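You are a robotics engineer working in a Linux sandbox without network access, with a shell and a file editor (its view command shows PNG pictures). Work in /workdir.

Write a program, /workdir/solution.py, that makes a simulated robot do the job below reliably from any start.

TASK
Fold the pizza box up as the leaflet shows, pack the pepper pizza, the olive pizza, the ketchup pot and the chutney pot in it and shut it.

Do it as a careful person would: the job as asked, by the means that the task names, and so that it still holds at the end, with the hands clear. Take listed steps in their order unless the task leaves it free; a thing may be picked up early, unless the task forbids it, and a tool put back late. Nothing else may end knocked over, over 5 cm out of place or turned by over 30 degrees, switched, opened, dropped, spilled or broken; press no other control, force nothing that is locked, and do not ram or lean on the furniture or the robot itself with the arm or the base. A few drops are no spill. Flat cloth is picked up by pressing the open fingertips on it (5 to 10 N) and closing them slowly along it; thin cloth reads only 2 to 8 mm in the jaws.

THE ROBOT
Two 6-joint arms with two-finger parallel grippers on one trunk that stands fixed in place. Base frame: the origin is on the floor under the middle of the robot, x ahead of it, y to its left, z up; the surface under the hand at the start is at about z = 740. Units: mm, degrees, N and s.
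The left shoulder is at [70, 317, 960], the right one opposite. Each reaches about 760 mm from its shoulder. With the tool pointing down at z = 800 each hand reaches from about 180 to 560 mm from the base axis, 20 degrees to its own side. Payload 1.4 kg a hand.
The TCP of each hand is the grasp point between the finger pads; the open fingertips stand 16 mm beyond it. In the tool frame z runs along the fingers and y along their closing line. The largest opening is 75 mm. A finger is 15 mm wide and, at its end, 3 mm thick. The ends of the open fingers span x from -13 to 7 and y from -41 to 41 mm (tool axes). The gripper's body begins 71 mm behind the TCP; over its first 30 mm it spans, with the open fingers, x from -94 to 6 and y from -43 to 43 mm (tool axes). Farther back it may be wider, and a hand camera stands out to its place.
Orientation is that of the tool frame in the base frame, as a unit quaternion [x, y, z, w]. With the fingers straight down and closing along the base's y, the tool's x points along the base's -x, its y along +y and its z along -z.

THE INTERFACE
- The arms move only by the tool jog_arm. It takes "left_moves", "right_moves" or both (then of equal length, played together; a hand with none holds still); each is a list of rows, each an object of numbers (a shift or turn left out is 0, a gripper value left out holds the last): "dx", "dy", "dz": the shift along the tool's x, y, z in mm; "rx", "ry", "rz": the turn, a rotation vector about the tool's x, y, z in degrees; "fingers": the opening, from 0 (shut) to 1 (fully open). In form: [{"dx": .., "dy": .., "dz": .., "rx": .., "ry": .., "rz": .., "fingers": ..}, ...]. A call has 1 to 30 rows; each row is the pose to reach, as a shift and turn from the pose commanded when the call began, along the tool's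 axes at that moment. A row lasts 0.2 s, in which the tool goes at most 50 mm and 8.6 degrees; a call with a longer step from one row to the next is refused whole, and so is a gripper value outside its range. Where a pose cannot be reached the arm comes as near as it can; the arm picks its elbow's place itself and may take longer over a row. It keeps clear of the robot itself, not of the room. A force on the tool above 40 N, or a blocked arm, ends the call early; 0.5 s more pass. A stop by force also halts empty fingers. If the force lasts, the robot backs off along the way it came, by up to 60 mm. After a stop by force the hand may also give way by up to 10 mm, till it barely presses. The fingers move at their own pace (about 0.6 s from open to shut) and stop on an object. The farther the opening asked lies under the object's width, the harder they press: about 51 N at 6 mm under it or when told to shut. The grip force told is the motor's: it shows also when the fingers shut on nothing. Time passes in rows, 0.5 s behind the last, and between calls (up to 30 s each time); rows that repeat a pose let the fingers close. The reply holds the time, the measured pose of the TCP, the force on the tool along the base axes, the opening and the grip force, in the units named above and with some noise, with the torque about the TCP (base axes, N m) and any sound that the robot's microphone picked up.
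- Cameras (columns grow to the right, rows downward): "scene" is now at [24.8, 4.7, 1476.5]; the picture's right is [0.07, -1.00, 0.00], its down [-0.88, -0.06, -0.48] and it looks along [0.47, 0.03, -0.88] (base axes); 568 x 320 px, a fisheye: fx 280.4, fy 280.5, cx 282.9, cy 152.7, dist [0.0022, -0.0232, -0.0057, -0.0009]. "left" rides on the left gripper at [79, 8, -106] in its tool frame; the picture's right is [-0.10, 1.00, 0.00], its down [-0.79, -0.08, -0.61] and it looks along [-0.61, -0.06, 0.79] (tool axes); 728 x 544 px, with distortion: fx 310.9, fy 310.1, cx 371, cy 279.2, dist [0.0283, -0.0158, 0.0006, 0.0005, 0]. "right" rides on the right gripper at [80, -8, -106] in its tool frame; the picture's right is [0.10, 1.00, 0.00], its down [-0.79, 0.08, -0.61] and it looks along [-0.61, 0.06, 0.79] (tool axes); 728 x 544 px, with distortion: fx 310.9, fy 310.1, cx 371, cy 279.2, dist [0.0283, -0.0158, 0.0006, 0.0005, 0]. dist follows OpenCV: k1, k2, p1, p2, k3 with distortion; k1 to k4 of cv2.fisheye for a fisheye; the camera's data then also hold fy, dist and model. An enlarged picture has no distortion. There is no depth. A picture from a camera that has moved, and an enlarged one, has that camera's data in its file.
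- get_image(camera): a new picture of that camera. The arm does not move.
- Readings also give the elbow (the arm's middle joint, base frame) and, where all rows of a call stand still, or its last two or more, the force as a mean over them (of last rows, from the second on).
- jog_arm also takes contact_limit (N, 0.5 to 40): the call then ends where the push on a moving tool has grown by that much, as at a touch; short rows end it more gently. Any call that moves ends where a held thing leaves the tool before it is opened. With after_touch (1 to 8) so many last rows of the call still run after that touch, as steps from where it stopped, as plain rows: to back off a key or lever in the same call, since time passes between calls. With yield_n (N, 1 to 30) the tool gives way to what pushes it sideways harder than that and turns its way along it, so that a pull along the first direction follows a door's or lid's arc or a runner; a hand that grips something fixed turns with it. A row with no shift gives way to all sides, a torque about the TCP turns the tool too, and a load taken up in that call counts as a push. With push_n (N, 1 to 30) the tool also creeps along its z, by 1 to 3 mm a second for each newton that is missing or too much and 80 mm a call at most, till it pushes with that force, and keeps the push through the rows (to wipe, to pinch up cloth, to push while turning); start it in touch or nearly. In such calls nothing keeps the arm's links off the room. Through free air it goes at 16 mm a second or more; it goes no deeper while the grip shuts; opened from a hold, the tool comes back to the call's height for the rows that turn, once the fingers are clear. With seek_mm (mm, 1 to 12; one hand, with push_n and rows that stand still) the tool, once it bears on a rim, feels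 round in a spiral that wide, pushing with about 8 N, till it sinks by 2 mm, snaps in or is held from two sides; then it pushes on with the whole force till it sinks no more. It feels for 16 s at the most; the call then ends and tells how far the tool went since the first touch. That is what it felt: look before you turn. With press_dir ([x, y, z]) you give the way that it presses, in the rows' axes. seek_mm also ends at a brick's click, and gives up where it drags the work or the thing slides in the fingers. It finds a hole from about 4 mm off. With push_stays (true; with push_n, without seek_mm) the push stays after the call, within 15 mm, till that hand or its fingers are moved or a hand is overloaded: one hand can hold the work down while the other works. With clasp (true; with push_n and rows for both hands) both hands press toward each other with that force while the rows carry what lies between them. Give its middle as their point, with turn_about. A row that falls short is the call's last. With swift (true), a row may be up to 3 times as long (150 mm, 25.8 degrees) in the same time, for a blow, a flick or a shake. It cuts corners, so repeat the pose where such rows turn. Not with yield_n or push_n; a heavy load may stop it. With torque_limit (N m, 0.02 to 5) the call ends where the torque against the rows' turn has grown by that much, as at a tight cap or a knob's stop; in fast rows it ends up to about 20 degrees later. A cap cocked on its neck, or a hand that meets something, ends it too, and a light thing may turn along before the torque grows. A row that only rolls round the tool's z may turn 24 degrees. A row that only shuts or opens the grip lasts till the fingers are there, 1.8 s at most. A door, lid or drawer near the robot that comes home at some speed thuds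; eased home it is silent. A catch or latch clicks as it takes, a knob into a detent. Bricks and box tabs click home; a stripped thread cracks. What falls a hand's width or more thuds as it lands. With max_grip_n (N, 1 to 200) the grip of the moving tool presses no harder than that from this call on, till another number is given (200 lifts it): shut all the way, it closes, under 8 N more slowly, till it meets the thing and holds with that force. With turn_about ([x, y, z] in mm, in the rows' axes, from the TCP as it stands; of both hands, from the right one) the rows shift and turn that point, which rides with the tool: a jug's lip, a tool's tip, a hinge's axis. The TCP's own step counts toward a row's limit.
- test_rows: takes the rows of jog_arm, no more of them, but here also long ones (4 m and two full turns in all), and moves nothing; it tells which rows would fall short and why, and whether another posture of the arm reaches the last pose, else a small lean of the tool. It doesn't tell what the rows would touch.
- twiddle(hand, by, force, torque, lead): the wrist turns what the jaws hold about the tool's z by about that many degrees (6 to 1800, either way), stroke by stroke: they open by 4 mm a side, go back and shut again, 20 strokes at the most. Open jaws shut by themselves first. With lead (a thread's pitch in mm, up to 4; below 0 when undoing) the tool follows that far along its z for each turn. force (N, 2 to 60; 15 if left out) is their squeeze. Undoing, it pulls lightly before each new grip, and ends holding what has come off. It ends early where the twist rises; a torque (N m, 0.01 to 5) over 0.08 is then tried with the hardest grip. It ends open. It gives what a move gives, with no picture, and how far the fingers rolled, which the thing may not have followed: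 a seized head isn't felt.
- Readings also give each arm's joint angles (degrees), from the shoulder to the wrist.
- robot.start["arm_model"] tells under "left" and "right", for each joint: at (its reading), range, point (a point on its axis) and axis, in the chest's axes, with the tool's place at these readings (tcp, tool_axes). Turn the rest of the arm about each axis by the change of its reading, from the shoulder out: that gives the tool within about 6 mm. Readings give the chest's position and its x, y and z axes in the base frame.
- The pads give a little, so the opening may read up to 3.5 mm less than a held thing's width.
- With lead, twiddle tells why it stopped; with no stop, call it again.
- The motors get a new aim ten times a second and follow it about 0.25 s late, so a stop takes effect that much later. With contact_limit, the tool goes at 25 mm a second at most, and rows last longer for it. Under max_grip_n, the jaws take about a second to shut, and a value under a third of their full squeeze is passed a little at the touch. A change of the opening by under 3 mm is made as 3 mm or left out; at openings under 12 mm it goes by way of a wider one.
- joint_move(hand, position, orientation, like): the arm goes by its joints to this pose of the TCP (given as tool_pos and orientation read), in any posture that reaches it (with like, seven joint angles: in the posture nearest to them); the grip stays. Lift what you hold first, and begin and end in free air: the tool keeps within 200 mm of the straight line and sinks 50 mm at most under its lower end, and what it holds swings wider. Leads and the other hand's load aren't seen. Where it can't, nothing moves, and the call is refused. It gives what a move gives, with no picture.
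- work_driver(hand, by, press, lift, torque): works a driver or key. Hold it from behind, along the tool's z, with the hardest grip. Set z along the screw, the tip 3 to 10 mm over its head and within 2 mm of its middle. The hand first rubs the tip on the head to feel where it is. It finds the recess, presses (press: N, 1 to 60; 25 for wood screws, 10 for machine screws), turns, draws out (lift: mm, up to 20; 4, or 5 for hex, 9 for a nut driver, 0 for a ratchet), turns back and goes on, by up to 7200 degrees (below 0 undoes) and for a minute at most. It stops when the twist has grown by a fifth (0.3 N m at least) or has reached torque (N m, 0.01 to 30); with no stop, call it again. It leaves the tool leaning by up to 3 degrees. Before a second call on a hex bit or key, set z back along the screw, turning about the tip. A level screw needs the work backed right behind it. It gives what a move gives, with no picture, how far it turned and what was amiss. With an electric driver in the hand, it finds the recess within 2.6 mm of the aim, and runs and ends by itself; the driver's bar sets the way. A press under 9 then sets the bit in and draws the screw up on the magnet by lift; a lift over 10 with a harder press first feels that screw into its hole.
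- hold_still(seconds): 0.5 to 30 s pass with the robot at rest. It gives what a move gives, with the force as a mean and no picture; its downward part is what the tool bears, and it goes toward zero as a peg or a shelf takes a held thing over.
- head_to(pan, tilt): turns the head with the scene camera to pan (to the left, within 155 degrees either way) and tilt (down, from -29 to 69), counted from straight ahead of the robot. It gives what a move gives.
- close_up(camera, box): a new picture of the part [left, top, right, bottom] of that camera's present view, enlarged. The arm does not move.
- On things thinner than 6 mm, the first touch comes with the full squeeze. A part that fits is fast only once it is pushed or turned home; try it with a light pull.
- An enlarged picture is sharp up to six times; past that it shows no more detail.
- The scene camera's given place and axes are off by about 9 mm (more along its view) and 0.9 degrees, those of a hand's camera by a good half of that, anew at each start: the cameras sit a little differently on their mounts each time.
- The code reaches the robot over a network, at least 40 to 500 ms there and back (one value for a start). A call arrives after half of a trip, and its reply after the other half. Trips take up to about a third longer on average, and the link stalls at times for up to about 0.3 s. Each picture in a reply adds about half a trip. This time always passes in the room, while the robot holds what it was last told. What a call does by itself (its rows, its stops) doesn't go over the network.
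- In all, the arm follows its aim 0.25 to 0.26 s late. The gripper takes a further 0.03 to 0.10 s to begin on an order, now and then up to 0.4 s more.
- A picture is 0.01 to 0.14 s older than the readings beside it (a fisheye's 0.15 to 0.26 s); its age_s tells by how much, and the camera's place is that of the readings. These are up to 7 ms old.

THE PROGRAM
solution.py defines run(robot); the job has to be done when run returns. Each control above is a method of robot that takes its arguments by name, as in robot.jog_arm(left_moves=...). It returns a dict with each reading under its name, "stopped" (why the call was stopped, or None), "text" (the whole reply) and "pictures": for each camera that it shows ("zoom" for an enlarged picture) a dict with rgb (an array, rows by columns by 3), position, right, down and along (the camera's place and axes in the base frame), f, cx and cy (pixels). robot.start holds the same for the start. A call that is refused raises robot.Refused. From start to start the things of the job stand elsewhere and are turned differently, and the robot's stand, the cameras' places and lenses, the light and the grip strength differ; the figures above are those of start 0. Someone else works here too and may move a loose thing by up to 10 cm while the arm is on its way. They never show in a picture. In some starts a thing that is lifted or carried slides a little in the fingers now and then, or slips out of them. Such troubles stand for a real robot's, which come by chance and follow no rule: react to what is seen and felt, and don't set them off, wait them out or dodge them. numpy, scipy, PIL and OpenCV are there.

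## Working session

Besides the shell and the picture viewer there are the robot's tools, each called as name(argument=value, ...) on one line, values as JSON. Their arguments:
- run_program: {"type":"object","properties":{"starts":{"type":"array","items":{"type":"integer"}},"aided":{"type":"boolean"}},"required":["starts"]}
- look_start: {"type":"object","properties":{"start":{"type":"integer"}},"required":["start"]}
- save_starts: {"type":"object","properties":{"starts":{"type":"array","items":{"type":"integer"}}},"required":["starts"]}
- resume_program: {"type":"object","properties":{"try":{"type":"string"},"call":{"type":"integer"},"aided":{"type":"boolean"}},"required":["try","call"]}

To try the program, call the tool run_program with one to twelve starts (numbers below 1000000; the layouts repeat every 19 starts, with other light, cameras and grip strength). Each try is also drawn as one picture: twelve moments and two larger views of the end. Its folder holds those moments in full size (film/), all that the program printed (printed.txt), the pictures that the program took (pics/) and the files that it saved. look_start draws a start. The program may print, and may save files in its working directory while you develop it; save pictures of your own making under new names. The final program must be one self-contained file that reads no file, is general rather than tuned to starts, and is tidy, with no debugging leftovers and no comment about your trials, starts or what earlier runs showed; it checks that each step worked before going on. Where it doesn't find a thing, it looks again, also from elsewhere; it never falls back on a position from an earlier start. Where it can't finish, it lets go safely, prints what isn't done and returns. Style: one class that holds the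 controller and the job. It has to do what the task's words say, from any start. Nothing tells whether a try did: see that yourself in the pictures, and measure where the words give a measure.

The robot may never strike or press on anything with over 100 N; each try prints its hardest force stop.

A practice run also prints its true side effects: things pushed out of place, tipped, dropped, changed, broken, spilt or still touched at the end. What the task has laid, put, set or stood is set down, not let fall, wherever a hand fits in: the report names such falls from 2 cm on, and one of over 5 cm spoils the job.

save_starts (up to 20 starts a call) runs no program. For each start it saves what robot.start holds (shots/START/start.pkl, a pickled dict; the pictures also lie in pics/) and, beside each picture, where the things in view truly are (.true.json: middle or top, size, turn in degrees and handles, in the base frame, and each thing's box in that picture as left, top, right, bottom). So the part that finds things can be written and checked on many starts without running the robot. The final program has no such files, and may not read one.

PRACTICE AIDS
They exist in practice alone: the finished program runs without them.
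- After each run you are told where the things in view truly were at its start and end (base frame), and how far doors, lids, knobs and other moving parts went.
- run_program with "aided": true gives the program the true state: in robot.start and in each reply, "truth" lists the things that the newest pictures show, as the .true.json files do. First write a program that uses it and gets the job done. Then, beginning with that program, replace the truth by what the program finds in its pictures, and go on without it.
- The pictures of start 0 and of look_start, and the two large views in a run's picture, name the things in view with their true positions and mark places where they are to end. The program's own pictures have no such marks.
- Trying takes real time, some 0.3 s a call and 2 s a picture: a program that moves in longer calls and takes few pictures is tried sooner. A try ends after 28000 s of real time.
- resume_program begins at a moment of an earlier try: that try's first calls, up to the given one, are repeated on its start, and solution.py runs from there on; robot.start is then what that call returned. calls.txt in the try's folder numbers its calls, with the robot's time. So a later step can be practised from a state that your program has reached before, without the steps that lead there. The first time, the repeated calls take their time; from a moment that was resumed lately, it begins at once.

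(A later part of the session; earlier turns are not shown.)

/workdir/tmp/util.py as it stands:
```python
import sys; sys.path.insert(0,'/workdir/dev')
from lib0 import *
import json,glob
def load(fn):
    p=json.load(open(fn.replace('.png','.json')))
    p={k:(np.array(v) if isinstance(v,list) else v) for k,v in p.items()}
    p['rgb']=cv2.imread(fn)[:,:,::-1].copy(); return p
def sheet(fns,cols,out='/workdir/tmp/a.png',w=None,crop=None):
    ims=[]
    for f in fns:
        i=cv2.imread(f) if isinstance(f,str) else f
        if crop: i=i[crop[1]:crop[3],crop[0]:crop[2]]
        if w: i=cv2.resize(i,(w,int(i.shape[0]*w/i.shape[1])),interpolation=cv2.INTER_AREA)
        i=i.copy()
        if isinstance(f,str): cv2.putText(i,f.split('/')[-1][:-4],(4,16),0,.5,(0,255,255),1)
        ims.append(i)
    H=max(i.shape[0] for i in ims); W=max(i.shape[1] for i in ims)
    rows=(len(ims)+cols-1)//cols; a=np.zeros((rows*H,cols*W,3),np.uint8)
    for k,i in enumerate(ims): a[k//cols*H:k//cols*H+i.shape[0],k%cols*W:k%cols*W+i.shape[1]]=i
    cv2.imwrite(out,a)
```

```bash
cd /workdir; cat src/c1_pictures.py src/c2_survey.py src/c4_box.py
```

```text
    # ---------------------------------------------------------------- pictures

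    def picture(self, camera, around=None):
        """A picture with the camera's calibrated place. The scene camera's can be enlarged around some points."""
        if around is None:
            raw = self.call('get_image', camera=camera)['pictures'][camera]
        else:
            pixels = self.project(self.placed(self.overview), around)[0]
            size = self.overview['rgb'].shape[1::-1]
            corners = np.clip([pixels.min(0) - 4, pixels.max(0) + 4], [[0, 0], [24, 24]], [np.subtract(size, 24), size])
            raw = self.call('close_up', camera=camera, box=corners.astype(int).ravel().tolist())['pictures']['zoom']
        return self.view_of(camera, raw)

    def view_of(self, camera, raw):
        view = {'camera': camera, 'rgb': raw['rgb'], 'f': vec(raw['f'], raw.get('fy', raw['f'])), 'c': vec(raw['cx'], raw['cy']),
                'given': (vec(*raw['position']), vec(raw['right'], raw['down'], raw['along']).T)}
        if camera in HANDS:
            lens = vec([raw['f'], 0, raw['cx']], [0, raw['fy'], raw['cy']], [0, 0, 1])
            position, axes = self.read_pose(camera)
            view.update(rgb=cv2.undistort(raw['rgb'], lens, np.array(raw['dist'])), q=self.solve(camera, position, axes),
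                        given=((view['given'][0] - position) @ axes, axes.T @ view['given'][1]))
        elif 'dist' in raw:
            view['fisheye'] = np.r_[raw['dist'][::-1], 1]
        return self.placed(view)

    def placed(self, view):
        position, axes = self.camera_pose(view, self.offsets[view['camera']], self.mounts[view['camera']])
        return dict(view, position=position, axes=axes)

    def camera_pose(self, view, offsets, mount):
        position, axes = view['given'][0] + mount[:3], turn(mount[3:]) @ view['given'][1]
        if view['camera'] == 'scene':
            return position, axes
        tcp, tool, _ = self.chain(view['camera'], view['q'] + offsets)
        return tcp + tool @ position, tool @ axes

    @staticmethod
    def project(view, points, slack=None):
        """Pixels and depths of points; the slack shifts and turns the camera."""
        position, axes = view['position'], view['axes']
        if slack is not None:
            position, axes = position + slack[..., None, :3], turn(slack[..., 3:]) @ axes
        local = (points - position) @ axes
        depth = np.maximum(local[..., 2], 10)
        if 'fisheye' not in view:
            return local[..., :2] / depth[..., None] * view['f'] + view['c'], depth
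        aside = np.hypot(local[..., 0], local[..., 1]) + 1e-9
        angle = np.arctan2(aside, local[..., 2])
        radius = angle * np.polyval(view['fisheye'], angle ** 2)
        return local[..., :2] * (radius / aside)[..., None] * view['f'] + view['c'], depth

    @staticmethod
    def sample(image, pixels, order=1, outside=0.0):
        return map_coordinates(image, [pixels[..., 1], pixels[..., 0]], order=order, cval=outside)

    @staticmethod
    def grid(middle, reach, scale, height=0.0):
        """Points on a level square over the table; columns run along x, rows along y."""
        steps = scale * np.arange(-int(reach / scale), int(reach / scale) + 1)
        x, y = np.meshgrid(middle[0] + steps, middle[1] + steps)
        return np.stack([x, y, np.full(x.shape, TABLE + height)], -1)

    def from_above(self, view, image, points):
        """An image of a view at the points of a grid."""
        pixels = np.clip(self.project(view, points)[0], -9, 9999).astype(np.float32)
        return cv2.remap(image.astype(np.float32), pixels, None, cv2.INTER_LINEAR)

    @staticmethod
    def tints(view):
        """Blue against red, red against green, and the brightness, all as logarithms."""
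        colour = np.log(cv2.GaussianBlur(view['rgb'].astype(np.float32), (0, 0), 0.8) + 6)
        return colour @ np.float32([[-1, 1, 1 / 3], [0, -1, 1 / 3], [1, 0, 1 / 3]])

    def colours(self, view):
        """Paleness (0 for the table's wood, 1 for card), and redness and brightness against the card's."""
        card, wood = self.palette[view['camera']]
        tints = self.tints(view) - card
        return 1 - tints[..., 0] / (wood - card)[0], tints[..., 1], tints[..., 2]

    def match(self, view, image, pattern, height, middle, reach, scale, turns):
        """The pose (x, y, turn) near a middle at which a level pattern fits an image best, and how well it does.
        The pattern is drawn at a millimetre a pixel."""
        for _ in range(2):
            half = int(np.hypot(*pattern.shape[:2]) / 2 / scale)
            points = self.grid(middle, (int(reach / scale) + half + 0.5) * scale, scale, height)
            above, soft = self.from_above(view, image, points), cv2.GaussianBlur(pattern, (0, 0), 0.4 * scale)
            fits = []
            for angle in turns:
                warp = scale * about(2, -angle)[:2, :2]
                warp = np.c_[warp, (vec(*pattern.shape[1::-1]) - 1) / 2 - warp @ [half, half]]
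                kernel = cv2.warpAffine(soft, warp, (2 * half + 1,) * 2, flags=cv2.INTER_LINEAR | cv2.WARP_INVERSE_MAP)
                _, score, _, (column, row) = cv2.minMaxLoc(cv2.matchTemplate(above, kernel, cv2.TM_CCORR))
                fits.append((score * scale ** 2 / abs(pattern).sum(), *points[row + half, column + half, :2], angle))
            score, *middle, angle = max(fits)
            turns = angle + np.linspace(-0.6, 0.6, 9) * (turns[1] - turns[0]) if len(turns) > 1 else turns
            reach, scale = 2 * scale, scale / 3
        return vec(*middle, angle), score

    # ---------------------------------------------------------------- finding things

    @staticmethod
    def edge_pattern(outlines, band):
        """Plus along the inside of some outlines, minus along the outside."""
        half = (abs(np.vstack(outlines)).max(0) + 3 * band).astype(int)
        shape = np.zeros(2 * half[::-1] + 1, np.float32)
        for outline in outlines:
            cv2.fillPoly(shape, [np.int32(np.round(outline + half))], 1)
        return shape - cv2.GaussianBlur(shape, (0, 0), band)

    @staticmethod
    def thing_pattern(name):
        """A pizza's rim of sauce round its cheese, or a pot's coloured ring round its white label."""
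        if name.endswith('pot'):
            radius = np.hypot(*np.meshgrid(np.arange(-26, 27), np.arange(-26, 27)))
            ring, label = (radius > 19) & (radius < 23), (radius > 11) & (radius < 17.5)
            return np.float32(np.dstack([ring / ring.sum(), label / label.sum()]))
        x, y = np.meshgrid(abs(np.arange(-66, 67)), abs(np.arange(-36, 37)))
        out = box_distance(np.dstack([x, y]), -vec(45, 14), vec(45, 14)) - 8
        bands = [(out > low) & (out < high) for low, high in ((-2.5, 1.5), (-9, -4), (3.5, 7), (-99, -6))]
        sauce, cheese, beyond, top = (band / band.sum() for band in bands)
        return np.float32(np.dstack([sauce - 0.75 * cheese - 0.25 * beyond, top]))

    def find_thing(self, view, name, middle, reach):
        """The pose of a pizza or a pot near a place, or None."""
        pale, red, bright = self.colours(view)
        pale, pattern = np.clip(pale, 0, 1), self.thing_pattern(name)
        if name.endswith('pot'):
            ring = np.clip((red - 0.35) / 0.4 if 'ketchup' in name else -red / 0.3, -1, 1)
            image = np.dstack([ring, (2 * pale - 1) * (abs(red) < 0.3)])
            return self.match(view, image, pattern, 33, middle, reach, 2.1, [0])
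        toppings = red < -0.08 if 'pepper' in name else (bright < cv2.blur(bright, (25, 25)) - 0.3) & (red < 0.25) & (pale > 0.4)
        top = 1.5 * np.minimum(cv2.blur(np.float32(toppings), (15, 15)) / 0.12, 1) - 2 * cv2.erode(pale, np.ones((7, 7)))
        return self.match(view, np.dstack([4 * np.clip(red, 0, 1), top]), pattern, 19, middle, reach, 2.1, np.arange(0, 180, 6.0))

    def card_image(self, view):
        """Plus a half where a view shows what is white or grey, minus a half on wood, and nothing where it is hidden."""
        pale = self.colours(view)[0]
        return (np.clip(pale, 0, 1) - 0.5) * (pale < 1.8) * ~self.hidden(view)

    def find_blank(self):
        """Finds the flat blank, and by it the tilt of the head's camera."""
        view = self.overview = self.picture('scene')
        if 'scene' not in self.palette:
            tints = self.from_above(view, self.tints(view), self.grid((600, 0), 380, 6)).reshape(-1, 3)
            tints = np.array_split(tints[np.argsort(tints[:, 0])], 10)
            self.palette['scene'] = np.median(tints[8], 0), np.median(tints[2], 0)
        self.find_table(view)
        pattern = self.edge_pattern([np.array(panel[3]) - [0, 85] for panel in PANELS.values()], 14)
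        pose, _ = self.match(view, self.card_image(view), pattern, CARD, (350, -100), 550, 9, np.arange(0, 360, 5.0))
        self.box = self.absolute(vec(0, -85, 0), pose)
        self.learn_palette(view)
        fit = self.measure_camera(self.picture('scene', self.in_room(self.rim[1] * 1.06)), vec(9, 9, 14, 1, 1, 1))
        if fit is None:
            raise Trouble('the flat blank is not to be seen')
        return fit

    def find_table(self, view):
        points = self.grid((500, 0), 1200, 6)
        pale, _, bright = self.colours(view)
        wooden = self.from_above(view, (abs(pale + 0.15) < 0.6) & (bright > -0.85), points) > 0.5
        wooden = cv2.morphologyEx(np.uint8(wooden), cv2.MORPH_OPEN, np.ones((3, 3)))
        points, bins = points[wooden > 0] + self.random.uniform(-3, 3, (wooden.sum(), 3)), np.arange(-2000, 2000, 6)

        def profile(yaw, axis):
            return np.histogram(points @ about(2, yaw)[:, axis], len(bins), (-2003, 1999))[0]

        yaw = max(np.arange(-180, 0, 0.5), key=lambda yaw: ((profile(yaw, 1)[3:] - profile(yaw, 1)[:-3]) ** 2.0).sum())
        low, high = np.transpose([bins[counts > 0.25 * counts.max()][[0, -1]] for counts in (profile(yaw, 0), profile(yaw, 1))])
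        self.table = np.r_[about(2, yaw)[:2, :2] @ (low + high) / 2, yaw], (high - low) / 2

    def find_tray(self, view, middle, reach):
        pale, _, bright = self.colours(view)
        grey = np.clip(pale, 0, 1) * np.clip((-0.2 - bright) / 0.2, 0, 1) * (pale < 2)
        image = (grey - 0.5) * ~self.hidden(view, list(self.things))
        pattern = self.edge_pattern([vec(75, 150) * [[1, 1], [-1, 1], [-1, -1], [1, -1]]], 8)
        return self.match(view, image, pattern, 10, middle, reach, min(9, 2 + reach / 30), np.arange(0, 180, 6.0))

    def survey(self):
        """Finds the table, the tray, the leaflet and the clutter round the flat blank."""
        view, self.things, self.obstacles = self.placed(self.overview), {}, {}
        self.find_table(view)
        self.things['tray'], score = self.find_tray(view, (550, 150), 550)
        self.scores = [score]
        image = self.card_image(view)
        image *= box_distance(self.in_box(self.on_table(view, self.pixels(view), 0))[..., :2], vec(-153, -204), vec(153, 373)) > 0
        foot = self.edge_pattern([vec([-210, 0], [210, 0], [210, 170], [-210, 170])], 10)
        foot[len(foot) // 2 + 45:] = 0
        foot[len(foot) // 2 + 20:-30, 45:-45] += 0.03
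        pose, score = self.match(view, image, foot, 0, (550, -100), 550, 9, self.table[0][2] + np.arange(-35, 36, 5.0))
        origin = self.box_frame(self.absolute(vec(0, 92, 0), pose))[0]
        self.obstacles['leaflet'] = origin, pose[2], vec(-215, -96.5, 0), vec(215, 96.5, 265), 36
        self.scores.append(score)
        points = self.grid((500, 0), 900, 6, 20)
        blue, (card, wood) = self.from_above(view, self.tints(view)[..., 0], points), self.palette['scene']
        gaudy = ((blue > card[0] + 0.45) | (blue < wood[0] - 0.35)) & (self.table_room(points) > 0) & (self.things_distance(points) > 20) & (points[..., 0] > 230)
        count, labels = cv2.connectedComponents(cv2.morphologyEx(np.uint8(gaudy), cv2.MORPH_OPEN, np.ones((7, 7))))
        for number in range(1, count):
            middle, size, yaw = cv2.minAreaRect(np.float32(points[labels == number][:, :2]))
            self.obstacles[number] = vec(*middle, TABLE), yaw, -vec(*size, 0) / 2, vec(*size, 120) / 2, 0

    def learn_palette(self, *views):
        """Takes a camera's colours of card and wood from both sides of the flat blank's outline."""
        _, places, outward = self.rim
        points = places + vec(-14, 14)[:, None, None] * outward
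        points = self.in_room(points[:, (self.card_distance(points[1], self.angles) > 11) & (self.table_room(self.in_room(points[1])) > 15)])
        colours = []
        for view in views:
            tints = self.tints(view)
            tints[self.hidden(view) | (tints[..., 2] < np.percentile(tints[..., 2], 90) - 0.9)] = np.nan
            pixels = self.project(view, points)[0]
            colours.append(np.dstack([self.sample(tints[..., i], pixels, 0, np.nan) for i in range(3)]))
        self.palette[view['camera']] = np.nanmedian(np.concatenate(colours, 1), 1)

    @staticmethod
    def pixels(view, every=1):
        rows, columns = view['rgb'].shape[:2]
        return np.dstack(np.meshgrid(np.arange(0, columns, every), np.arange(0, rows, every))) + (every - 1) / 2

    @staticmethod
    def rays(view, pixels):
        flat = (pixels - view['c']) / view['f']
        if 'fisheye' in view:
            angles, radius = np.linspace(0, 1.4, 100), np.linalg.norm(flat, axis=-1, keepdims=True) + 1e-9
            flat = flat / radius * np.tan(np.interp(radius, angles * np.polyval(view['fisheye'], angles ** 2), angles))
        return unit(np.concatenate([flat, np.ones_like(flat[..., :1])], -1)) @ view['axes'].T

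    def on_table(self, view, pixels, height):
        """Where the rays through some pixels are at this height over the table."""
        rays = self.rays(view, pixels)
        return view['position'] + rays * max(view['position'][2] - TABLE - height, 0) / np.maximum(-rays[..., 2:], 0.02)

    def hidden(self, view, skip=()):
        """The pixels that show an arm, the platform, the leaflet or one of the things."""
        pixels = self.pixels(view, 4)
        rays, hidden = self.rays(view, pixels), np.zeros(pixels.shape[:2], bool)
        for height in (4, 16, 28, 57, 85, 115, 145, 205, 260):
            points = self.on_table(view, pixels, height)
            hidden |= (self.room_distance(points) < 10) | (height < 40 and self.things_distance(points, skip) < 8)
        for hand in HANDS:
            if hand != view['camera']:
                for middle, radius in zip(*self.arm_balls(hand, self.joints(hand), self.opening[hand])):
                    toward = middle - view['position']
                    hidden |= rays @ toward > np.sqrt(max(toward @ toward - (radius + 12) ** 2, 0))
        return cv2.resize(np.uint8(hidden), view['rgb'].shape[1::-1], interpolation=cv2.INTER_NEAREST) > 0

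    # ---------------------------------------------------------------- seeing how far the box is folded

    def box_maps(self, view, scale):
        """What speaks for card at each pixel of a view, and for an edge in each of six directions."""
        pale, _, bright = self.colours(view)
        dark = cv2.morphologyEx(np.uint8(bright < -1.1), cv2.MORPH_OPEN, np.ones((5, 5)))
        seen = ~self.hidden(view) & (cv2.dilate(dark, np.ones((7, 7))) == 0)
        floor = self.table_room(self.on_table(view, self.pixels(view), 0)) < 8
        card = (np.clip(pale, 0.15, 0.75) - 0.45) / 0.6 * (seen & ~floor)
        blue = cv2.GaussianBlur(np.log(view['rgb'][..., 2] + np.float32(20)), (0, 0), 0.9)
        dy, dx = np.gradient(blue)
        weight = seen * (cv2.dilate(pale, np.ones((5, 5))) > 0.6)
        edges = []
        for c, s in zip(*cos_sin(np.arange(0, 180, 30))):
            strength = np.clip((abs(c * dy - s * dx) - abs(c * dx + s * dy) - 0.006) / 0.03, 0, 1)
            edges.append(cv2.GaussianBlur(np.float32(strength * weight), (0, 0), 1.3 * scale) - 0.08 * seen)
        return cv2.resize(np.float32(card), None, fx=0.5, fy=0.5, interpolation=cv2.INTER_AREA), np.float32(edges)

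    def agreement(self, view, maps, scale, states):
        """How well a view agrees with each state of the box: its pose of four numbers and its creases' angles."""
        card, edges = maps
        origin, frame = self.box_frame(states[:, :4])
        axes, shifts = (np.stack(part, 1) for part in zip(*self.panel_frames(dict(zip(self.angles, states[:, 4:].T))).values()))
        axes, shifts = frame[:, None] @ axes, origin[:, None] + apply(frame[:, None], shifts)
        eyes = ((view['position'] - shifts)[..., None, :] @ axes)[..., 0, :]

        covered = np.zeros((len(states),) + card.shape, np.uint8)
        for number, outline in enumerate(self.outlines):
            face = shifts[:, number] + CARD * axes[:, number, :, 2] * (eyes[:, number, 2:] > CARD / 2)
            pixels = self.project(view, face[:, None] + outline @ axes[:, number, :, :2].transpose(0, 2, 1))[0]
            for mask, polygon in zip(covered, np.int32(np.clip(4 * pixels - 2, -3e4, 3e4))):
                cv2.fillPoly(mask, [polygon], 1, shift=3)
        area = np.array([cv2.sumElems(cv2.bitwise_and(card, card, mask=mask))[0] for mask in covered]) * 4 / scale ** 2

        panel, places, outward = (part[::2] for part in self.rim)
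        points = shifts[:, panel] + apply(axes[:, panel], places)
        pixels = self.project(view, points)[0]
        along = self.project(view, points + apply(axes[:, panel], np.cross(Z, outward)))[0] - pixels
        direction = np.round(np.degrees(np.arctan2(along[..., 1], along[..., 0])) / 30) % 6
        found = map_coordinates(edges, [direction, pixels[..., 1], pixels[..., 0]], order=1)
        for number, outline in enumerate(self.outlines):
            local, eye = (points - shifts[:, number, None]) @ axes[:, number] - CARD / 2 * Z, eyes[:, number, None]
            crossing = local[..., :2] + (eye - local)[..., :2] * local[..., 2:] / (local[..., 2:] - eye[..., 2:] + 1e-6)
            found *= ~((local[..., 2] * np.sign(eye[..., 2]) < -2) & ((crossing > outline.min(0)) & (crossing < outline.max(0))).all(-1))
        return area / 40 + (found * np.minimum(np.linalg.norm(along, axis=-1) / scale, 1.3)).sum(1)

    def fit_box(self, view, doubts, doubt=8.0):
        """The pose and the angles of the box that agree best with a view. The doubts tell by how much the angles
        of some creases may have changed, the doubt how far the box may have moved."""
        scale = view['f'][0] / (np.linalg.norm(self.in_room(np.zeros(3)) - view['position']) if view['camera'] == 'scene' else 220)
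        maps = self.box_maps(view, scale)
        expected = np.r_[self.box[:3], 0, list(self.angles.values())]
        spread = np.r_[doubt, doubt, doubt / 2.5, 3 if view['camera'] in HANDS else 0.1, [max(doubts[name], 0.1) for name in self.angles]]
        state, units = expected.copy(), np.eye(len(expected))

        def best(steps):
            states = state + np.vstack([0 * state, steps])
            states[:, 4:] = np.clip(states[:, 4:], -4, 135)
            scores = self.agreement(view, maps, scale, states) - 0.7 * np.log1p(((states - expected) / spread) ** 2).sum(1)
            return states[scores.argmax()], scores.max()

        for reach in (1, 0.5, 0.2):
            for size in (1, 0.6, 0.35, 0.2):
                steps = np.zeros((40, len(state)))
                steps[:, :4] = self.random.normal(size=(40, 4)) * spread[:4] * size * reach
                state, score = best(steps)
            for number in np.argsort(-spread[4:], kind='stable') + 4:
                if spread[number] > (1 if reach == 0.5 else 3):
                    span = 3 * spread[number] * (1 if reach > 0.2 else 0.15)
                    state, score = best(np.linspace(-span, span, 7 + 2 * int(span / 3))[:, None] * units[number])
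        return state[:4], dict(zip(self.angles, state[4:])), score
```

```bash
cd /workdir; cat src/i_shut.py; cat tmp/g tmp/v.py tmp/ed.py; ls shots shots/* | head -30; ls start0 start0/pics; ls pics | head
```

```text
    # ---------------------------------------------------------------- shutting

    def lid_pose(self, way, wall, lid, reach):
        """The place of the shut fingertips and the tool's axes that push the lid so far from its crease."""
        swing = wall + lid
        back = np.interp(swing, [0, 60, 100, 130], [way['back'], 46, 46, 38])
        axes = self.tool_axes(-Y, back, way['lean'], way['flip'])
        on_face, corner = (self.on_panel('lid', (way['x'], 146.7 + s, -2), back_wall=wall, lid=lid) for s in (reach, 184))
        if swing < 62:
            return corner + (184 - reach) * self.tool_axes(-Y, back - 14)[:, 2], axes
        return on_face, axes

    def shut_options(self):
        """Ways to lift the lid by its far edge, to push the back wall upright and the lid down."""
        path = [(0, 0, 184), (5, 35, 160), (6, 72, 125), (0, 78, 3), (90, 40, 3)]
        options = []
        for x, lean, flip, back in itertools.product((-30, 0, 30), range(-36, 37, 12), (1, -1), (44, 34)):
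            way = dict(x=x, lean=lean, flip=flip, back=back)
            places, axes = zip(*[self.lid_pose(way, *stage) for stage in path])
            options.append(self.option(np.array([axes[0], *axes]), [places[0] + vec(0, 40, 70), *places], 0,
                                       cost=(lean / 45) ** 2 + abs(x) / 100 + (44 - back) / 30, foot=places[0], **way))
        return options

    def wall_options(self):
        """Ways to hold the front wall."""
        return [self.option(self.tool_axes(Y, 0, lean, flip), [(x, -93.2, 95), (x, -93.2, 20)], 34, cost=(lean / 45) ** 2 + abs(x) / 100,
                            spot=vec(x, -93.2, 20), lean=lean, flip=flip)
                for x, lean, flip in itertools.product((-30, 0, 30), range(-36, 37, 12), (1, -1))]

    def hold_wall(self, hold):
        hand, place = hold['hand'], hold['spot']
        self.settle(hand, self.stroke(hold, place + 44 * Z))
        self.settle(hand, self.stroke(hold, place), 10)
        self.move({hand: [self.stroke(hold, place, opening=0)]}, rest=5, max_grip_n=60)
        self.st('wall held', hand)

    def brace(self, hold, place, force):
        return self.stroke(hold, place, force * Y, 0, self.tool_axes(Y, -force / 3, hold['lean'], hold['flip']))

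    def raise_lid(self, way, hold):
        hand = way['hand']

        def push(wall, lid, reach, shift=(0, 0, 0), force=(0, 0, 0)):
            place, axes = self.lid_pose(way, wall, lid, reach)
            return self.stroke(way, place + shift, force, axes=axes)

        def go(tag, start, end, count=6, step=12, **more):
            self.move({hand: [push(*stage, **more) for stage in np.linspace(start, end, count)[1:]]}, step)
            self.show(tag, hand)

        self.settle(hand, push(0, 0, 184, (0, 40, 14)))
        self.settle(hand, push(0, 0, 184, (0, 14, 8)), 8)
        held = self.felt(hold)
        self.move({hand: [push(0, 0, 184, (0, 10, 2)), push(0, 0, 184, (0, 7, -3))]}, 4)
        self.show('table', hand)
        self.move({hand: [push(0, 0, 184, (0, 0, -1), (0, -force, -3)) for force in (0, 3, 6, 9)],
                   hold['hand']: [self.brace(hold, held + force * Y, force) for force in (0, 2, 4, 6)]}, 4)
        self.show('corner', hand)
        go('4', (0, 0, 182), (1, 3, 181), 4, 4, force=(0, -7, 0))
        self.move({hold['hand']: [self.brace(hold, held, 3)], hand: [push(*stage, force=(0, -3, 1)) for stage in np.linspace((1, 3, 181), (4, 12, 170), 5)]}, 8)
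        self.show('16', hand)
        go('40', (4, 12, 170), (5, 35, 160))
        go('60', (5, 35, 160), (6, 54, 145))
        go('75', (6, 56, 145), (5, 70, 110))
        go('low', (5, 70, 110), (0, 72, 30), 4)
        self.settle(hand, push(0, 78, 3, (0, 9, 5)), 8)
        self.move({hand: [push(0, 78, 3, (0, 7, -3)), push(0, 78, 3, (0, -1, -3))]}, 4)
        self.show('crease', hand)
        self.snap((0, 90, 60), 70)
        self.push_wall(way, hold, held)

    def push_wall(self, way, hold, held):
        hand = way['hand']
        shift = (self.felt(way) - self.lid_pose(way, 0, 78, 2)[0]) * [0, 1, 0]

        def push(wall, inward, lift):
            c, s = cos_sin(wall)
            place = vec(way['x'], 96.6 + 53.5 * c + 1.5 * s, 1.5 + (53.5 - 4 * s) * s)
            return self.stroke(way, place + shift, vec(0, -inward * c - lift * s, lift * c - inward * s), axes=self.lid_pose(way, wall, 40, 0)[1])

        self.move({hand: [push(0, force, 0) for force in (4, 8, 11)], hold['hand']: [self.brace(hold, held, force) for force in (4, 8, 11)]}, 5)
        self.show('pushed', hand)
        for part in np.array_split(np.linspace(0, 54, 18), 3):
            self.move({hand: [push(wall, 11 - wall / 14, min(2 + wall / 3, 6)) for wall in part]}, 5)
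            self.show(f'wall {part[-1]:.0f}', hand)
        self.move({hand: [push(wall, 7 - (wall - 54) / 9, 6) for wall in np.linspace(57, 88, 10)]}, 5)
        self.show('wall 90', hand)
        self.call('hold_still', seconds=10)
        self.move({hand: [push(wall, 0, 0) for wall in (75, 60, 45)] + [self.stroke(way, vec(way['x'], 200, 40) + shift, axes=self.lid_pose(way, 45, 0, 0)[1])],
                   hold['hand']: [self.stroke(hold, held, opening=0)]}, 8)
        self.move({hold['hand']: [self.stroke(hold, held + height * Z) for height in (0, 0, 0, 75)]}, 10, max_grip_n=200)
        self.show('off', hand)

    def lid_angles(self, swing):
        """How the back wall and the lid share a swing, pushed from where they rest."""
        wall, lid = self.angles['back wall'], self.angles['lid']
        wall = np.interp(swing, [min(wall + lid, 140), 143, 153], [min(wall, 85), 85, 90])
        return {'back wall': wall, 'lid': swing - wall}

    def on_lid(self, x, swing, reach):
        return self.on_panel('lid', (x, 146.7 + reach, -1), **self.lid_angles(swing))

    def tuck_options(self):
        """Ways to lower the lid with one finger and to tuck its flap in with the other."""
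        rest, options = self.angles['back wall'] + self.angles['lid'], []
        for x, lean, flip, back in itertools.product((-25, 0, 25), range(-30, 31, 10), (1, -1), (16, 0, -18, -36)):
            start = self.on_lid(x, rest, 160) + 25 * Y
            axes = [self.tool_axes(-Y, tilt, lean, flip) for tilt in (back, back, 0, -14, 10)]
            places = [start + 70 * Z, start, self.on_lid(x, 160, 155), self.on_lid(x, 172, 110), self.on_lid(x, 180, 118)]
            options.append(self.option(axes, places, OPEN, -flip, (lean / 35) ** 2 + abs(x) / 60 + (16 - back) / 45,
                                       x=x, lean=lean, flip=flip, back=back, alone=2))
        return options

    def post_options(self):
        """Ways to stand the shut fingers on the table, against the back wall."""
        return [self.option(self.tool_axes(-Y, 17, lean, flip), [(0, 135, 80), (0, 107, 0)], 0, cost=(lean / 40) ** 2,
                            spot=vec(0, 107, 0), foot=vec(0, 107, 0), lean=lean, flip=flip)
                for lean, flip in itertools.product(range(-30, 31, 10), (1, -1))]

    def shut_lid(self, way, post):
        hand, x, flare = way['hand'], way['x'], self.angles['flap']
        rest = self.angles['back wall'] + self.angles['lid']

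        def tool(back):
            return self.tool_axes(-Y, back, way['lean'], way['flip'])

        def lower(swing, back, reach, shift=(0, 0, 0), down=0.0):
            return self.stroke(way, self.on_lid(x, swing, reach) + shift, -down * Z, axes=tool(back))

        def tuck(swing, flap, back, force):
            place = self.on_panel('flap', (x, 329.5 + 28, 0), flap=flap, **self.lid_angles(swing))
            return self.stroke(dict(way, finger=way['flip']), place, force * Y, OPEN, tool(back))

        def go(tag, rows, step):
            self.move({hand: rows}, step)
            self.show(tag, hand, way['finger']); self.st('   outer', hand, -way['finger'])

        self.settle(hand, lower(rest, way['back'], 160, (0, 25, 50)))
        go('behind', [lower(rest, way['back'], 160, (0, 25, 0))], 15)
        go('120', [lower(swing, way['back'], 160) for swing in np.linspace(rest, 120, 6)], 12)
        go('145', [lower(swing, way['back'], 160, down=1) for swing in np.linspace(120, 145, 5)], 10)
        go('160', [lower(*stage, down=1.5) for stage in np.linspace((145, way['back'], 160), (160, 0, 155), 5)], 8)
        self.snap((0, -30, 70), 60)
        self.expect(3, back_wall=88)
        self.expect(25, lid=70)
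        self.expect(10, flap=flare)
        self.glance(way)
        if self.angles['lid'] < 52 or self.reading[hand + '_gripper_force'] > 8:
            self.expect(25, back_wall=50, lid=40)
            raise Trouble('the lid has not come down freely')
        spot = post['spot'] + x * X
        self.travel(post['hand'], self.stroke(post, spot + vec(0, 28, 80)))
        self.peek(post['hand'])
        self.settle(post['hand'], self.stroke(post, spot + vec(0, 14, 14)))
        self.press(dict(post, spot=spot))
        self.snap((0, -30, 70), 60)
        go('half', [tuck(*stage) for stage in np.linspace((161, flare, -1, 0), (162, 85, -4, 5), 5)], 6)
        go('in', [tuck(*stage) for stage in np.linspace((162, 85, -4, 5), (163, 110, -8, 10), 5)], 6)
        self.snap((0, -60, 70), 50)
        go('down', [tuck(*stage) for stage in np.linspace((163, 110, -8, 10), (172, 106, -14, 10), 6)], 5)
        go('eased', [tuck(*stage) for stage in np.linspace((172, 106, -14, 10), (171, 80, -10, 0), 4)], 6)
        self.snap((0, -60, 60), 50)
        go('rolled', [lower(172, back, 118, down=2) for back in (-4, 4, 10)], 6)
        go('home', [lower(swing, 10, 118, down=down) for swing, down in ((175, 4), (178, 6), (180, 8))], 4)
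        go('let go', [lower(180, 10, 118, (0, 0, height)) for height in (0, 15, 70)], 12)
        self.let_up(post)
#!/bin/bash
# g RUN_startN from to [egrep pattern] : compact log between call numbers
awk -v a=$2 -v b=$3 '{n=substr($1,2)+0; if(n>=a&&n<=b) print}' /workdir/runs/$1/log.txt | grep -v -e '   B' -e '^\[[0-9 s]*\] KEY jog_arm stopped' -e 'stops so far' -e '] snap' -e '] SAVED' -e '   outer' | grep -E "${4:-.}" | sed -E 's/^\[([0-9]+) [0-9]+s\]/\1/; s/ tip / /; s/np.float64//g; s/array//g; s/; the commanded pose is now the measured one//; s/, approached as far as the arm can//; s/ lag \[[^]]*\]//; s/\[ +/[/g; s/ +/ /g; s/\. / /g; s/\.\]/]/g; s/ cpu [0-9]+//; s/stopped in row//; s/ \(1 is at the shoulder\)//' | cut -c1-${5:-170}
from util import *
import sys,os
d=sorted(glob.glob('/workdir/runs/*'),key=os.path.getmtime)[-1] if sys.argv[1]=='-' else glob.glob(f'/workdir/runs/{int(sys.argv[1]):03d}_*')[0]
pat=sys.argv[2].split(','); cols=int(sys.argv[3]); w=int(sys.argv[4])
f=[x for x in sorted(glob.glob(d+'/pics/*.png')) if any(p in os.path.basename(x) for p in pat) and '000_' not in os.path.basename(x)]
if len(sys.argv)>5: f=eval('f['+sys.argv[5]+']')
print(d,len(f)); sheet(f,cols,w=w)
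import os; os.chdir('/workdir')
def sub(f,a,b,n=1):
    f=f if '/' in f else [os.path.join('src',x) for x in sorted(os.listdir('src')) if x.startswith(f)][0]
    s=open(f).read(); assert s.count(a)>=1 and (n==0 or s.count(a)==n),(f,s.count(a),a); open(f,'w').write(s.replace(a,b))
def between(f,a,b,new):
    f=f if '/' in f else [os.path.join('src',x) for x in sorted(os.listdir('src')) if x.startswith(f)][0]
    s=open(f).read(); i=s.index(a); j=s.index(b,i+1) if b else len(s); open(f,'w').write(s[:i]+new+s[j:])
shots:
0
1
10
11
12
13
14
15
16
17
18
2
3
4
5
6
7
8
9

shots/0:
pics
start.pkl

shots/1:
pics
start.pkl

shots/10:
start0:
pics

start0/pics:
000_left.json
000_left.png
000_right.json
000_right.png
000_scene.json
000_scene.png
```

View /workdir/start0/pics/000_scene.png

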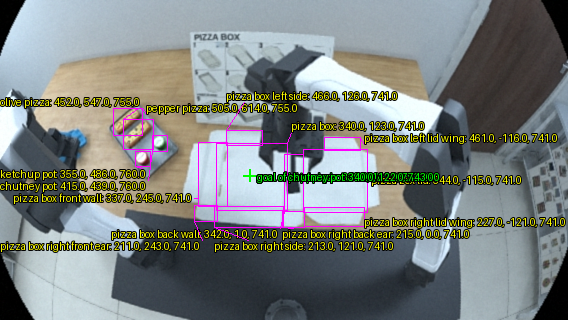

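```bash
cd /workdir; for r in 065_start8 066_start12 065_start0 065_start14 065_start15 065_start17 066_start3 066_start16 066_start18; do echo == $r; grep -E "LOOKED|END" runs/$r/log.txt | sed -E 's/np.float64//g' | cut -c1-210 | grep -E "lock|END" | head -5; done; cat tmp/fake.py | head -60
```

```text
== 065_start8
[439 798s] LOOKED lock the front wall LBE=-8 LS=89 RFE=90 RBE=-23 RS=89 FW=90 LFE=90 WT=81 IW=98 box[362.  92. 141.]
[1058 1912s] END None BW=88 LBE=90 LS=90 L=93 LW=94 RFE=90 RBE=90 RS=89 RW=96 FW=89 LFE=90 F=87 WT=85 IW=94 box[449. 131. 159.]
== 066_start12
[374 741s] LOOKED lock the front wall RBE=-12 RFE=85 RS=87 LBE=-11 LS=86 FW=51 WT=88 LFE=84 IW=7 box[350. -12. 161.]
[422 838s] LOOKED lock the front wall RBE=-12 RFE=90 RS=89 LBE=-11 LS=89 FW=90 WT=81 LFE=90 IW=98 box[368.   3. 161.]
[1237 2377s] END [] BW=27 RBE=151 RFE=90 RS=90 L=98 RW=103 LBE=150 LS=90 FW=89 WT=93 LW=104 F=108 LFE=90 IW=86 box[432. 432. -58.] tilt92
== 065_start0
[475 842s] LOOKED lock the front wall RS=89 LBE=-14 LS=89 RFE=90 FW=90 IW=96 WT=83 LFE=90 box[383. 127. 168.]
[1156 2068s] END None RBE=85 RS=89 RW=102 LBE=85 LS=90 LW=103 RFE=90 FW=89 IW=94 WT=85 F=20 LFE=90 box[ 355.  -52. -149.]
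== 065_start14
[223 382s] END turn in the left front ear RS=80 LFE=-20 LS=89 LBE=-20 box[ 311. -512. -171.]
== 065_start15
[659 1346s] LOOKED lock the front wall RS=89 FW=90 LS=89 WT=81 RFE=90 IW=98 LFE=90 LBE=-13 RBE=-12 box[354.  -7. 143.]
[1096 2185s] END fold the right wing RS=89 FW=90 LS=90 WT=82 RFE=90 IW=98 LFE=90 LBE=86 LW=103 RBE=85 F=58 box[501. -83. 110.]
== 065_start17
[776 1501s] END fold the inner wall RS=80 RFE=86 WT=54 IW=51 LS=82 LFE=86 LBE=-4 box[ 399. -297.  162.]
== 066_start3
[374 822s] LOOKED lock the front wall RS=86 RBE=-10 RFE=85 FW=50 WT=69 LS=87 IW=6 LBE=-13 LFE=85 box[345.  58. 165.]
[424 941s] LOOKED lock the front wall RS=89 RBE=-10 RFE=90 FW=90 WT=81 LS=89 IW=98 LBE=-13 LFE=90 box[332.  17. 163.]
[736 1656s] END ['fold the right wing'] RS=89 RBE=85 RFE=90 FW=90 WT=81 LS=90 IW=98 LBE=86 LW=103 LFE=90 RW=80 F=58 box[ 385.  122. -179.]
== 066_start16
[539 1133s] LOOKED lock the front wall RS=84 RBE=-8 RFE=85 FW=48 WT=25 LS=85 IW=60 LBE=-12 LFE=85 box[ 375. -150.  144.]
[579 1220s] LOOKED lock the front wall RS=86 RBE=-8 RFE=85 FW=52 WT=28 LS=87 IW=75 LBE=-12 LFE=85 box[ 374. -150.  145.]
[616 1313s] LOOKED lock the front wall RS=86 RBE=-6 RFE=85 FW=52 WT=33 LS=87 IW=75 LBE=-12 LFE=85 box[ 383. -135.  146.]
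[656 1410s] LOOKED lock the front wall RS=86 RBE=-6 RFE=85 FW=52 WT=32 LS=87 IW=75 LBE=-12 LFE=89 box[429. -98. 149.]
[713 1537s] LOOKED lock the front wall RS=86 RBE=-6 RFE=85 FW=52 WT=34 LS=87 IW=75 LBE=-11 LFE=85 box[346. -40. 165.]
== 066_start18
[636 1108s] END ['fold the inner wall'] RS=87 RBE=-14 RFE=85 LS=87 WT=72 LBE=-13 IW=4 LFE=85 box[ 283. -249.  103.]
"""kinematic stand-in for the robot: catches code errors and planning failures. Layouts with survey pictures only."""
import sys,pickle,json,numpy as np,importlib.util,os,glob
from util import load
from scipy.spatial.transform import Rotation as Rot
sp=importlib.util.spec_from_file_location('sol','/workdir/solution.py'); sol=importlib.util.module_from_spec(sp); sp.loader.exec_module(sol)
class Fake:
    Refused=Exception
    def __init__(s,st):
        s.d=[d for d in sorted(glob.glob('/workdir/runs/0[6-9][4-9]_start*')) if int(d.split('start')[1])%19==st][0]
        s.start=pickle.load(open(f'/workdir/shots/{st}/start.pkl','rb')); s.start['truth']=json.load(open(f'/workdir/shots/{st}/pics/000_scene.true.json'))['things']
        s.r={k:v for k,v in s.start.items() if k not in('pictures','truth')}; s.r['stopped']=None
        s.p={h:(np.array(s.r[h+'_tool_pos']),Rot.from_quat(s.r[h+'_orientation']).as_matrix()) for h in('left','right')}
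    def jog_arm(s,left_moves=None,right_moves=None,**kw):
        s.g=kw.get('max_grip_n',getattr(s,'g',0)); s.r=dict(s.r); s.r['heard']='click' if kw.get('max_grip_n')==4 else ''
        for h,m in(('left',left_moves),('right',right_moves)):
            if not m: continue
            assert len(m)<=30; p0,R0=s.p[h]; lp,lR=p0,R0
            for r in m:
                p=p0+R0@[r['dx'],r['dy'],r['dz']]; R=R0@Rot.from_rotvec([r['rx'],r['ry'],r['rz']],degrees=True).as_matrix()
                assert np.linalg.norm(p-lp)<50 and np.degrees(Rot.from_matrix(lR.T@R).magnitude())<8.6; lp,lR=p,R
            s.p[h]=p,R; s.r[h+'_tool_pos']=p.tolist(); s.r[h+'_orientation']=Rot.from_matrix(R).as_quat().tolist(); s.r[h+'_gripper_force']=10*(m[-1]['fingers']<.99); s.r[h+'_grip_width']=m[-1]['fingers']*75 or (48 if s.g in(3,6) else 2.5); n=len(m)
        s.r['time_s']+=.7+.2*n; return s.r
    def get_image(s,camera): return {'pictures':dict(s.start['pictures'],scene=load(sorted(glob.glob(s.d+'/pics/*_scene.png'))[1]))}
    def close_up(s,**k): return {'pictures':{'zoom':load(s.d+'/pics/014_zoom.png' if '064' in s.d else sorted(glob.glob(s.d+'/pics/*_zoom.png'))[0])}}
    def joint_move(s,hand,position,orientation,**k): s.p[hand]=np.array(position),Rot.from_quat(orientation).as_matrix(); return s.r
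    def head_to(s,**k): return s.r
    def hold_still(s,**k): return s.r
def cal(s):
    f=s.find_blank(); s.box=s.tbox(); s.box[2]%=360; o,a=s.box_frame(); s.mounts['scene']=np.r_[o+a@f[1]-f[0]['given'][0],sol.turn_vector(a@f[2]@f[0]['given'][1].T)]; s.survey(); s.zero=(s.box,s.box)
    for n in sol.PLACES: s.things[n]=s.mapped(n)
if __name__=='__main__':
    sol.E.calibrate=cal; sol.E.save=lambda s,t,f=sol.E.save:f(s,t.split('_',1)[-1]); sol.E.st=lambda *a:0
    for st in sys.argv[1:]:
        os.makedirs(f'/workdir/tmp/fk/{st}',exist_ok=True); os.chdir(f'/workdir/tmp/fk/{st}'); os.system('rm -f *.pkl')
        f=Fake(int(st))
        if sol.BLOB:
            import zlib,base64; d=pickle.loads(zlib.decompress(base64.b64decode(sol.BLOB))); f.r=dict(d['reading']); f.p=dict(d['aim'])
        print('==',st,flush=True); so=sys.stdout; sys.stdout=open("out.txt","w"); sol.run(f); sys.stdout=so; os.system("grep -c '] slide' log.txt | tr '\\n' ' '; grep '] plan' log.txt | sed -E 's/.*plan [a-z ]+ ([0-9.inf]+) ([lr]).*/\\1\\2/' | tr '\\n' ' '; grep -o 'cpu [0-9]*$' log.txt | tail -1; tail -1 log.txt | cut -c1-60")
```

```bash
cd /workdir; for r in 065_start8 065_start0 065_start15 066_start12 066_start3; do echo == $r; grep -E "LOOKED" runs/$r/log.txt | sed -E 's/np.float64//g; s/ box.*//' | cut -c1-150 | grep -E "side|front ear|inner" | tail -5; done; tmp/g 065_start8 385 440 . 150
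```

```text
== 065_start8
[160 265s] LOOKED fold the right side LBE=-8 LS=85 RS=98 LFE=-8
[228 408s] LOOKED fold the right side LBE=-8 LS=85 RFE=-23 RBE=-23 RS=90 LFE=-8
[270 505s] LOOKED turn in the left front ear LBE=-8 LS=86 RFE=-23 RBE=-23 RS=86 LFE=85
[294 560s] LOOKED turn in the right front ear LBE=-8 LS=86 RFE=85 RBE=-23 RS=90 LFE=85
[398 722s] LOOKED fold the inner wall LBE=-8 LS=85 RFE=85 RBE=-23 RS=90 LFE=85 WT=85 IW=10
== 065_start0
[163 280s] LOOKED fold the left side LBE=-14 LS=89 LFE=-14
[280 472s] LOOKED fold the right side RS=83 LBE=-14 LS=88 LFE=-8
[307 539s] LOOKED turn in the left front ear RS=83 LBE=-14 LS=89 LFE=86
[334 598s] LOOKED turn in the right front ear RS=83 LBE=-14 LS=89 RFE=86 LFE=86
[436 766s] LOOKED fold the inner wall RS=82 LBE=-14 LS=88 RFE=86 IW=7 WT=87 LFE=86
== 065_start15
[308 686s] LOOKED turn in the right front ear RS=87 LS=88 RFE=85 LFE=85 LBE=-13 RBE=-12
[357 771s] LOOKED fold the inner wall RS=87 LS=88 RFE=84 LFE=85 LBE=-13 RBE=-12
[448 930s] LOOKED fold the inner wall RS=87 LS=87 WT=11 RFE=84 IW=3 LFE=84 LBE=-13 RBE=-12
[518 1050s] LOOKED fold the inner wall RS=87 LS=87 WT=21 RFE=83 IW=4 LFE=84 LBE=-13 RBE=-12
[602 1220s] LOOKED fold the inner wall RS=87 LS=87 WT=84 RFE=85 IW=7 LFE=85 LBE=-13 RBE=-12
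== 066_start12
[122 236s] LOOKED fold the right side RBE=-12 RFE=-12 RS=86
[194 371s] LOOKED fold the left side RBE=-12 RFE=-12 RS=86 LBE=-11 LS=86 LFE=-11
[231 474s] LOOKED turn in the left front ear RBE=-12 RFE=-12 RS=86 LBE=-11 LS=86 LFE=78
[262 534s] LOOKED turn in the right front ear RBE=-12 RFE=85 RS=86 LBE=-11 LS=86 LFE=78
[335 671s] LOOKED fold the inner wall RBE=-12 RFE=85 RS=86 LBE=-11 LS=85 WT=87 LFE=78 IW=9
== 066_start3
[197 430s] LOOKED fold the left side RS=86 RBE=-10 RFE=-10 LS=87 LBE=-13 LFE=-13
[234 533s] LOOKED turn in the left front ear RS=83 RBE=-10 RFE=-10 LS=87 LBE=-13 LFE=85
[261 600s] LOOKED turn in the right front ear RS=84 RBE=-10 RFE=85 LS=87 LBE=-13 LFE=85
[335 744s] LOOKED fold the inner wall RS=82 RBE=-10 RFE=85 WT=79 LS=87 IW=8 LBE=-13 LFE=85
[395 876s] LOOKED fold the inner wall RS=84 RBE=-10 RFE=85 FW=20 WT=91 LS=85 IW=8 LBE=-13 LFE=85
386 squeeze d42 h24 t20 w69 l [28.2 -108.7 -0.2] F [2.3 0.9 23.4] w 59.7 g 0.0 box[367 95 141]
387 to 94 t28 w57 l [27.7 -105.7 -0.7] F [1.2 -0.9 27.6] w 55.1 g 0.1 WT=84 box[367 95 141]
388 to 117 t35 w42 l [28.3 -106.5 -0.4] F [-0.5 0.4 28 ] w 42.7 g 0.0 WT=100 IW=14 box[367 95 141]
389 to 141 t43 w27 l [28.2 -108 0.1] F [-0 2.5 25.5] w 24.6 g 0.1 WT=125 IW=16 box[367 95 141]
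390 to 159 t47 w16 l [28 -109.3 0.6] F [3.9 1.6 22.6] w 13.8 g 0.0 RFE=94 LFE=93 WT=143 box[367 95 141]
391 dwell l [28 -109.5 0.6] F [1.4 2.3 22.7] w 13.8 g 0.0 box[367 95 141]
393 rest l [25.4 -110.2 27.2] F [-1.9 -0.8 -4.4] w 75.1 g 0.0 RFE=85 LFE=85 WT=85 IW=10 box[367 95 141]
398 LOOKED fold the inner wall LBE=-8 LS=85 RFE=85 RBE=-23 RS=90 LFE=85 WT=85 IW=10 box[367 95 141]
398 plan lock the front wall 1.14 l{'x': 20, 'lean': -30, 'flip': -1} r{'spot': [-55.0, 70.0, 3.0]} box [363.5 103.8 142.5]
407 hold r [-53.7 75.3 0.1] F [-0.8 1.7 22.9] w 0.0 g 44.6 box[367 95 141]
412 grip l [17.4 -150.7 33.2] F [0 0.1 2.2] w 2.4 g 30.9 WT=78 IW=8 box[367 95 141]
413 lifted l [16.6 -125 75.2] F [-7.9 -5.6 -4.8] w 2.4 g 30.9 BW=5 LS=89 FW=25 WT=76 IW=6 box[366 95 141] tilt5
414 rest l [14.4 -139.3 95.7] F [0.7 -0.4 -5.2] w 40.2 g 0.1 BW=0 LS=86 FW=8 IW=8 box[367 95 141]
423 wall l [19.5 -95.5 43.3] F [-3.9 -7.2 -0.3] w 75.1 g 0.2 RFE=91 RS=88 FW=89 LFE=98 box[366 95 141]
424 tilted l [21.6 -98.8 40.7] F [2.6 0.9 0 ] w 75.1 g 0.0 FW=86 LFE=91 box[366 95 141]
426 STOPPED  21 (left hand): the held thing left the tool
427 STOPPED  2 (left hand): the held thing left the tool
428 down l [20.3 -92 17 ] F [0.4 -2.1 8.2] w 28.6 g 3.3 LS=90 RS=90 FW=90 WT=99 IW=51 box[364 94 142]
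430 pinch l [18 -88.5 14.3] F [1.6 -2.4 9.7] w 16.2 g 46.0 FW=89 LFE=90 WT=79 IW=90 box[362 90 142]
432 pinch l [21.1 -86.5 8.9] F [5.1 5.8 3.8] w 8.6 g 57.9 LS=89 WT=75 IW=105 box[358 88 141]
433 KEY jog_arm heard click, click
433 eased l [19.9 -92.9 9.6] F [3.7 3.5 2.1] w 9.5 g 6.2 WT=80 IW=100 box[362 92 141]
434 rest l [16.7 -109.6 76.5] F [-0.6 -0.8 -4.2] w 39.7 g 0.1 IW=98 box[362 92 141]
439 LOOKED lock the front wall LBE=-8 LS=89 RFE=90 RBE=-23 RS=89 FW=90 LFE=90 WT=81 IW=98 box[362 92 141]
439 place turn in the left back ear 2.8 2.8 [358.6 100.7 142.5] box [358.6 100.7 142.5]
439 plan turn in the left back ear 2.8 r{'flip': 1, 'lean': 0, 'most': 100, 'askew': 0} l{'spot': [55.0, -55.0, 3.0]} box [358.6 100.7 142.5]
```

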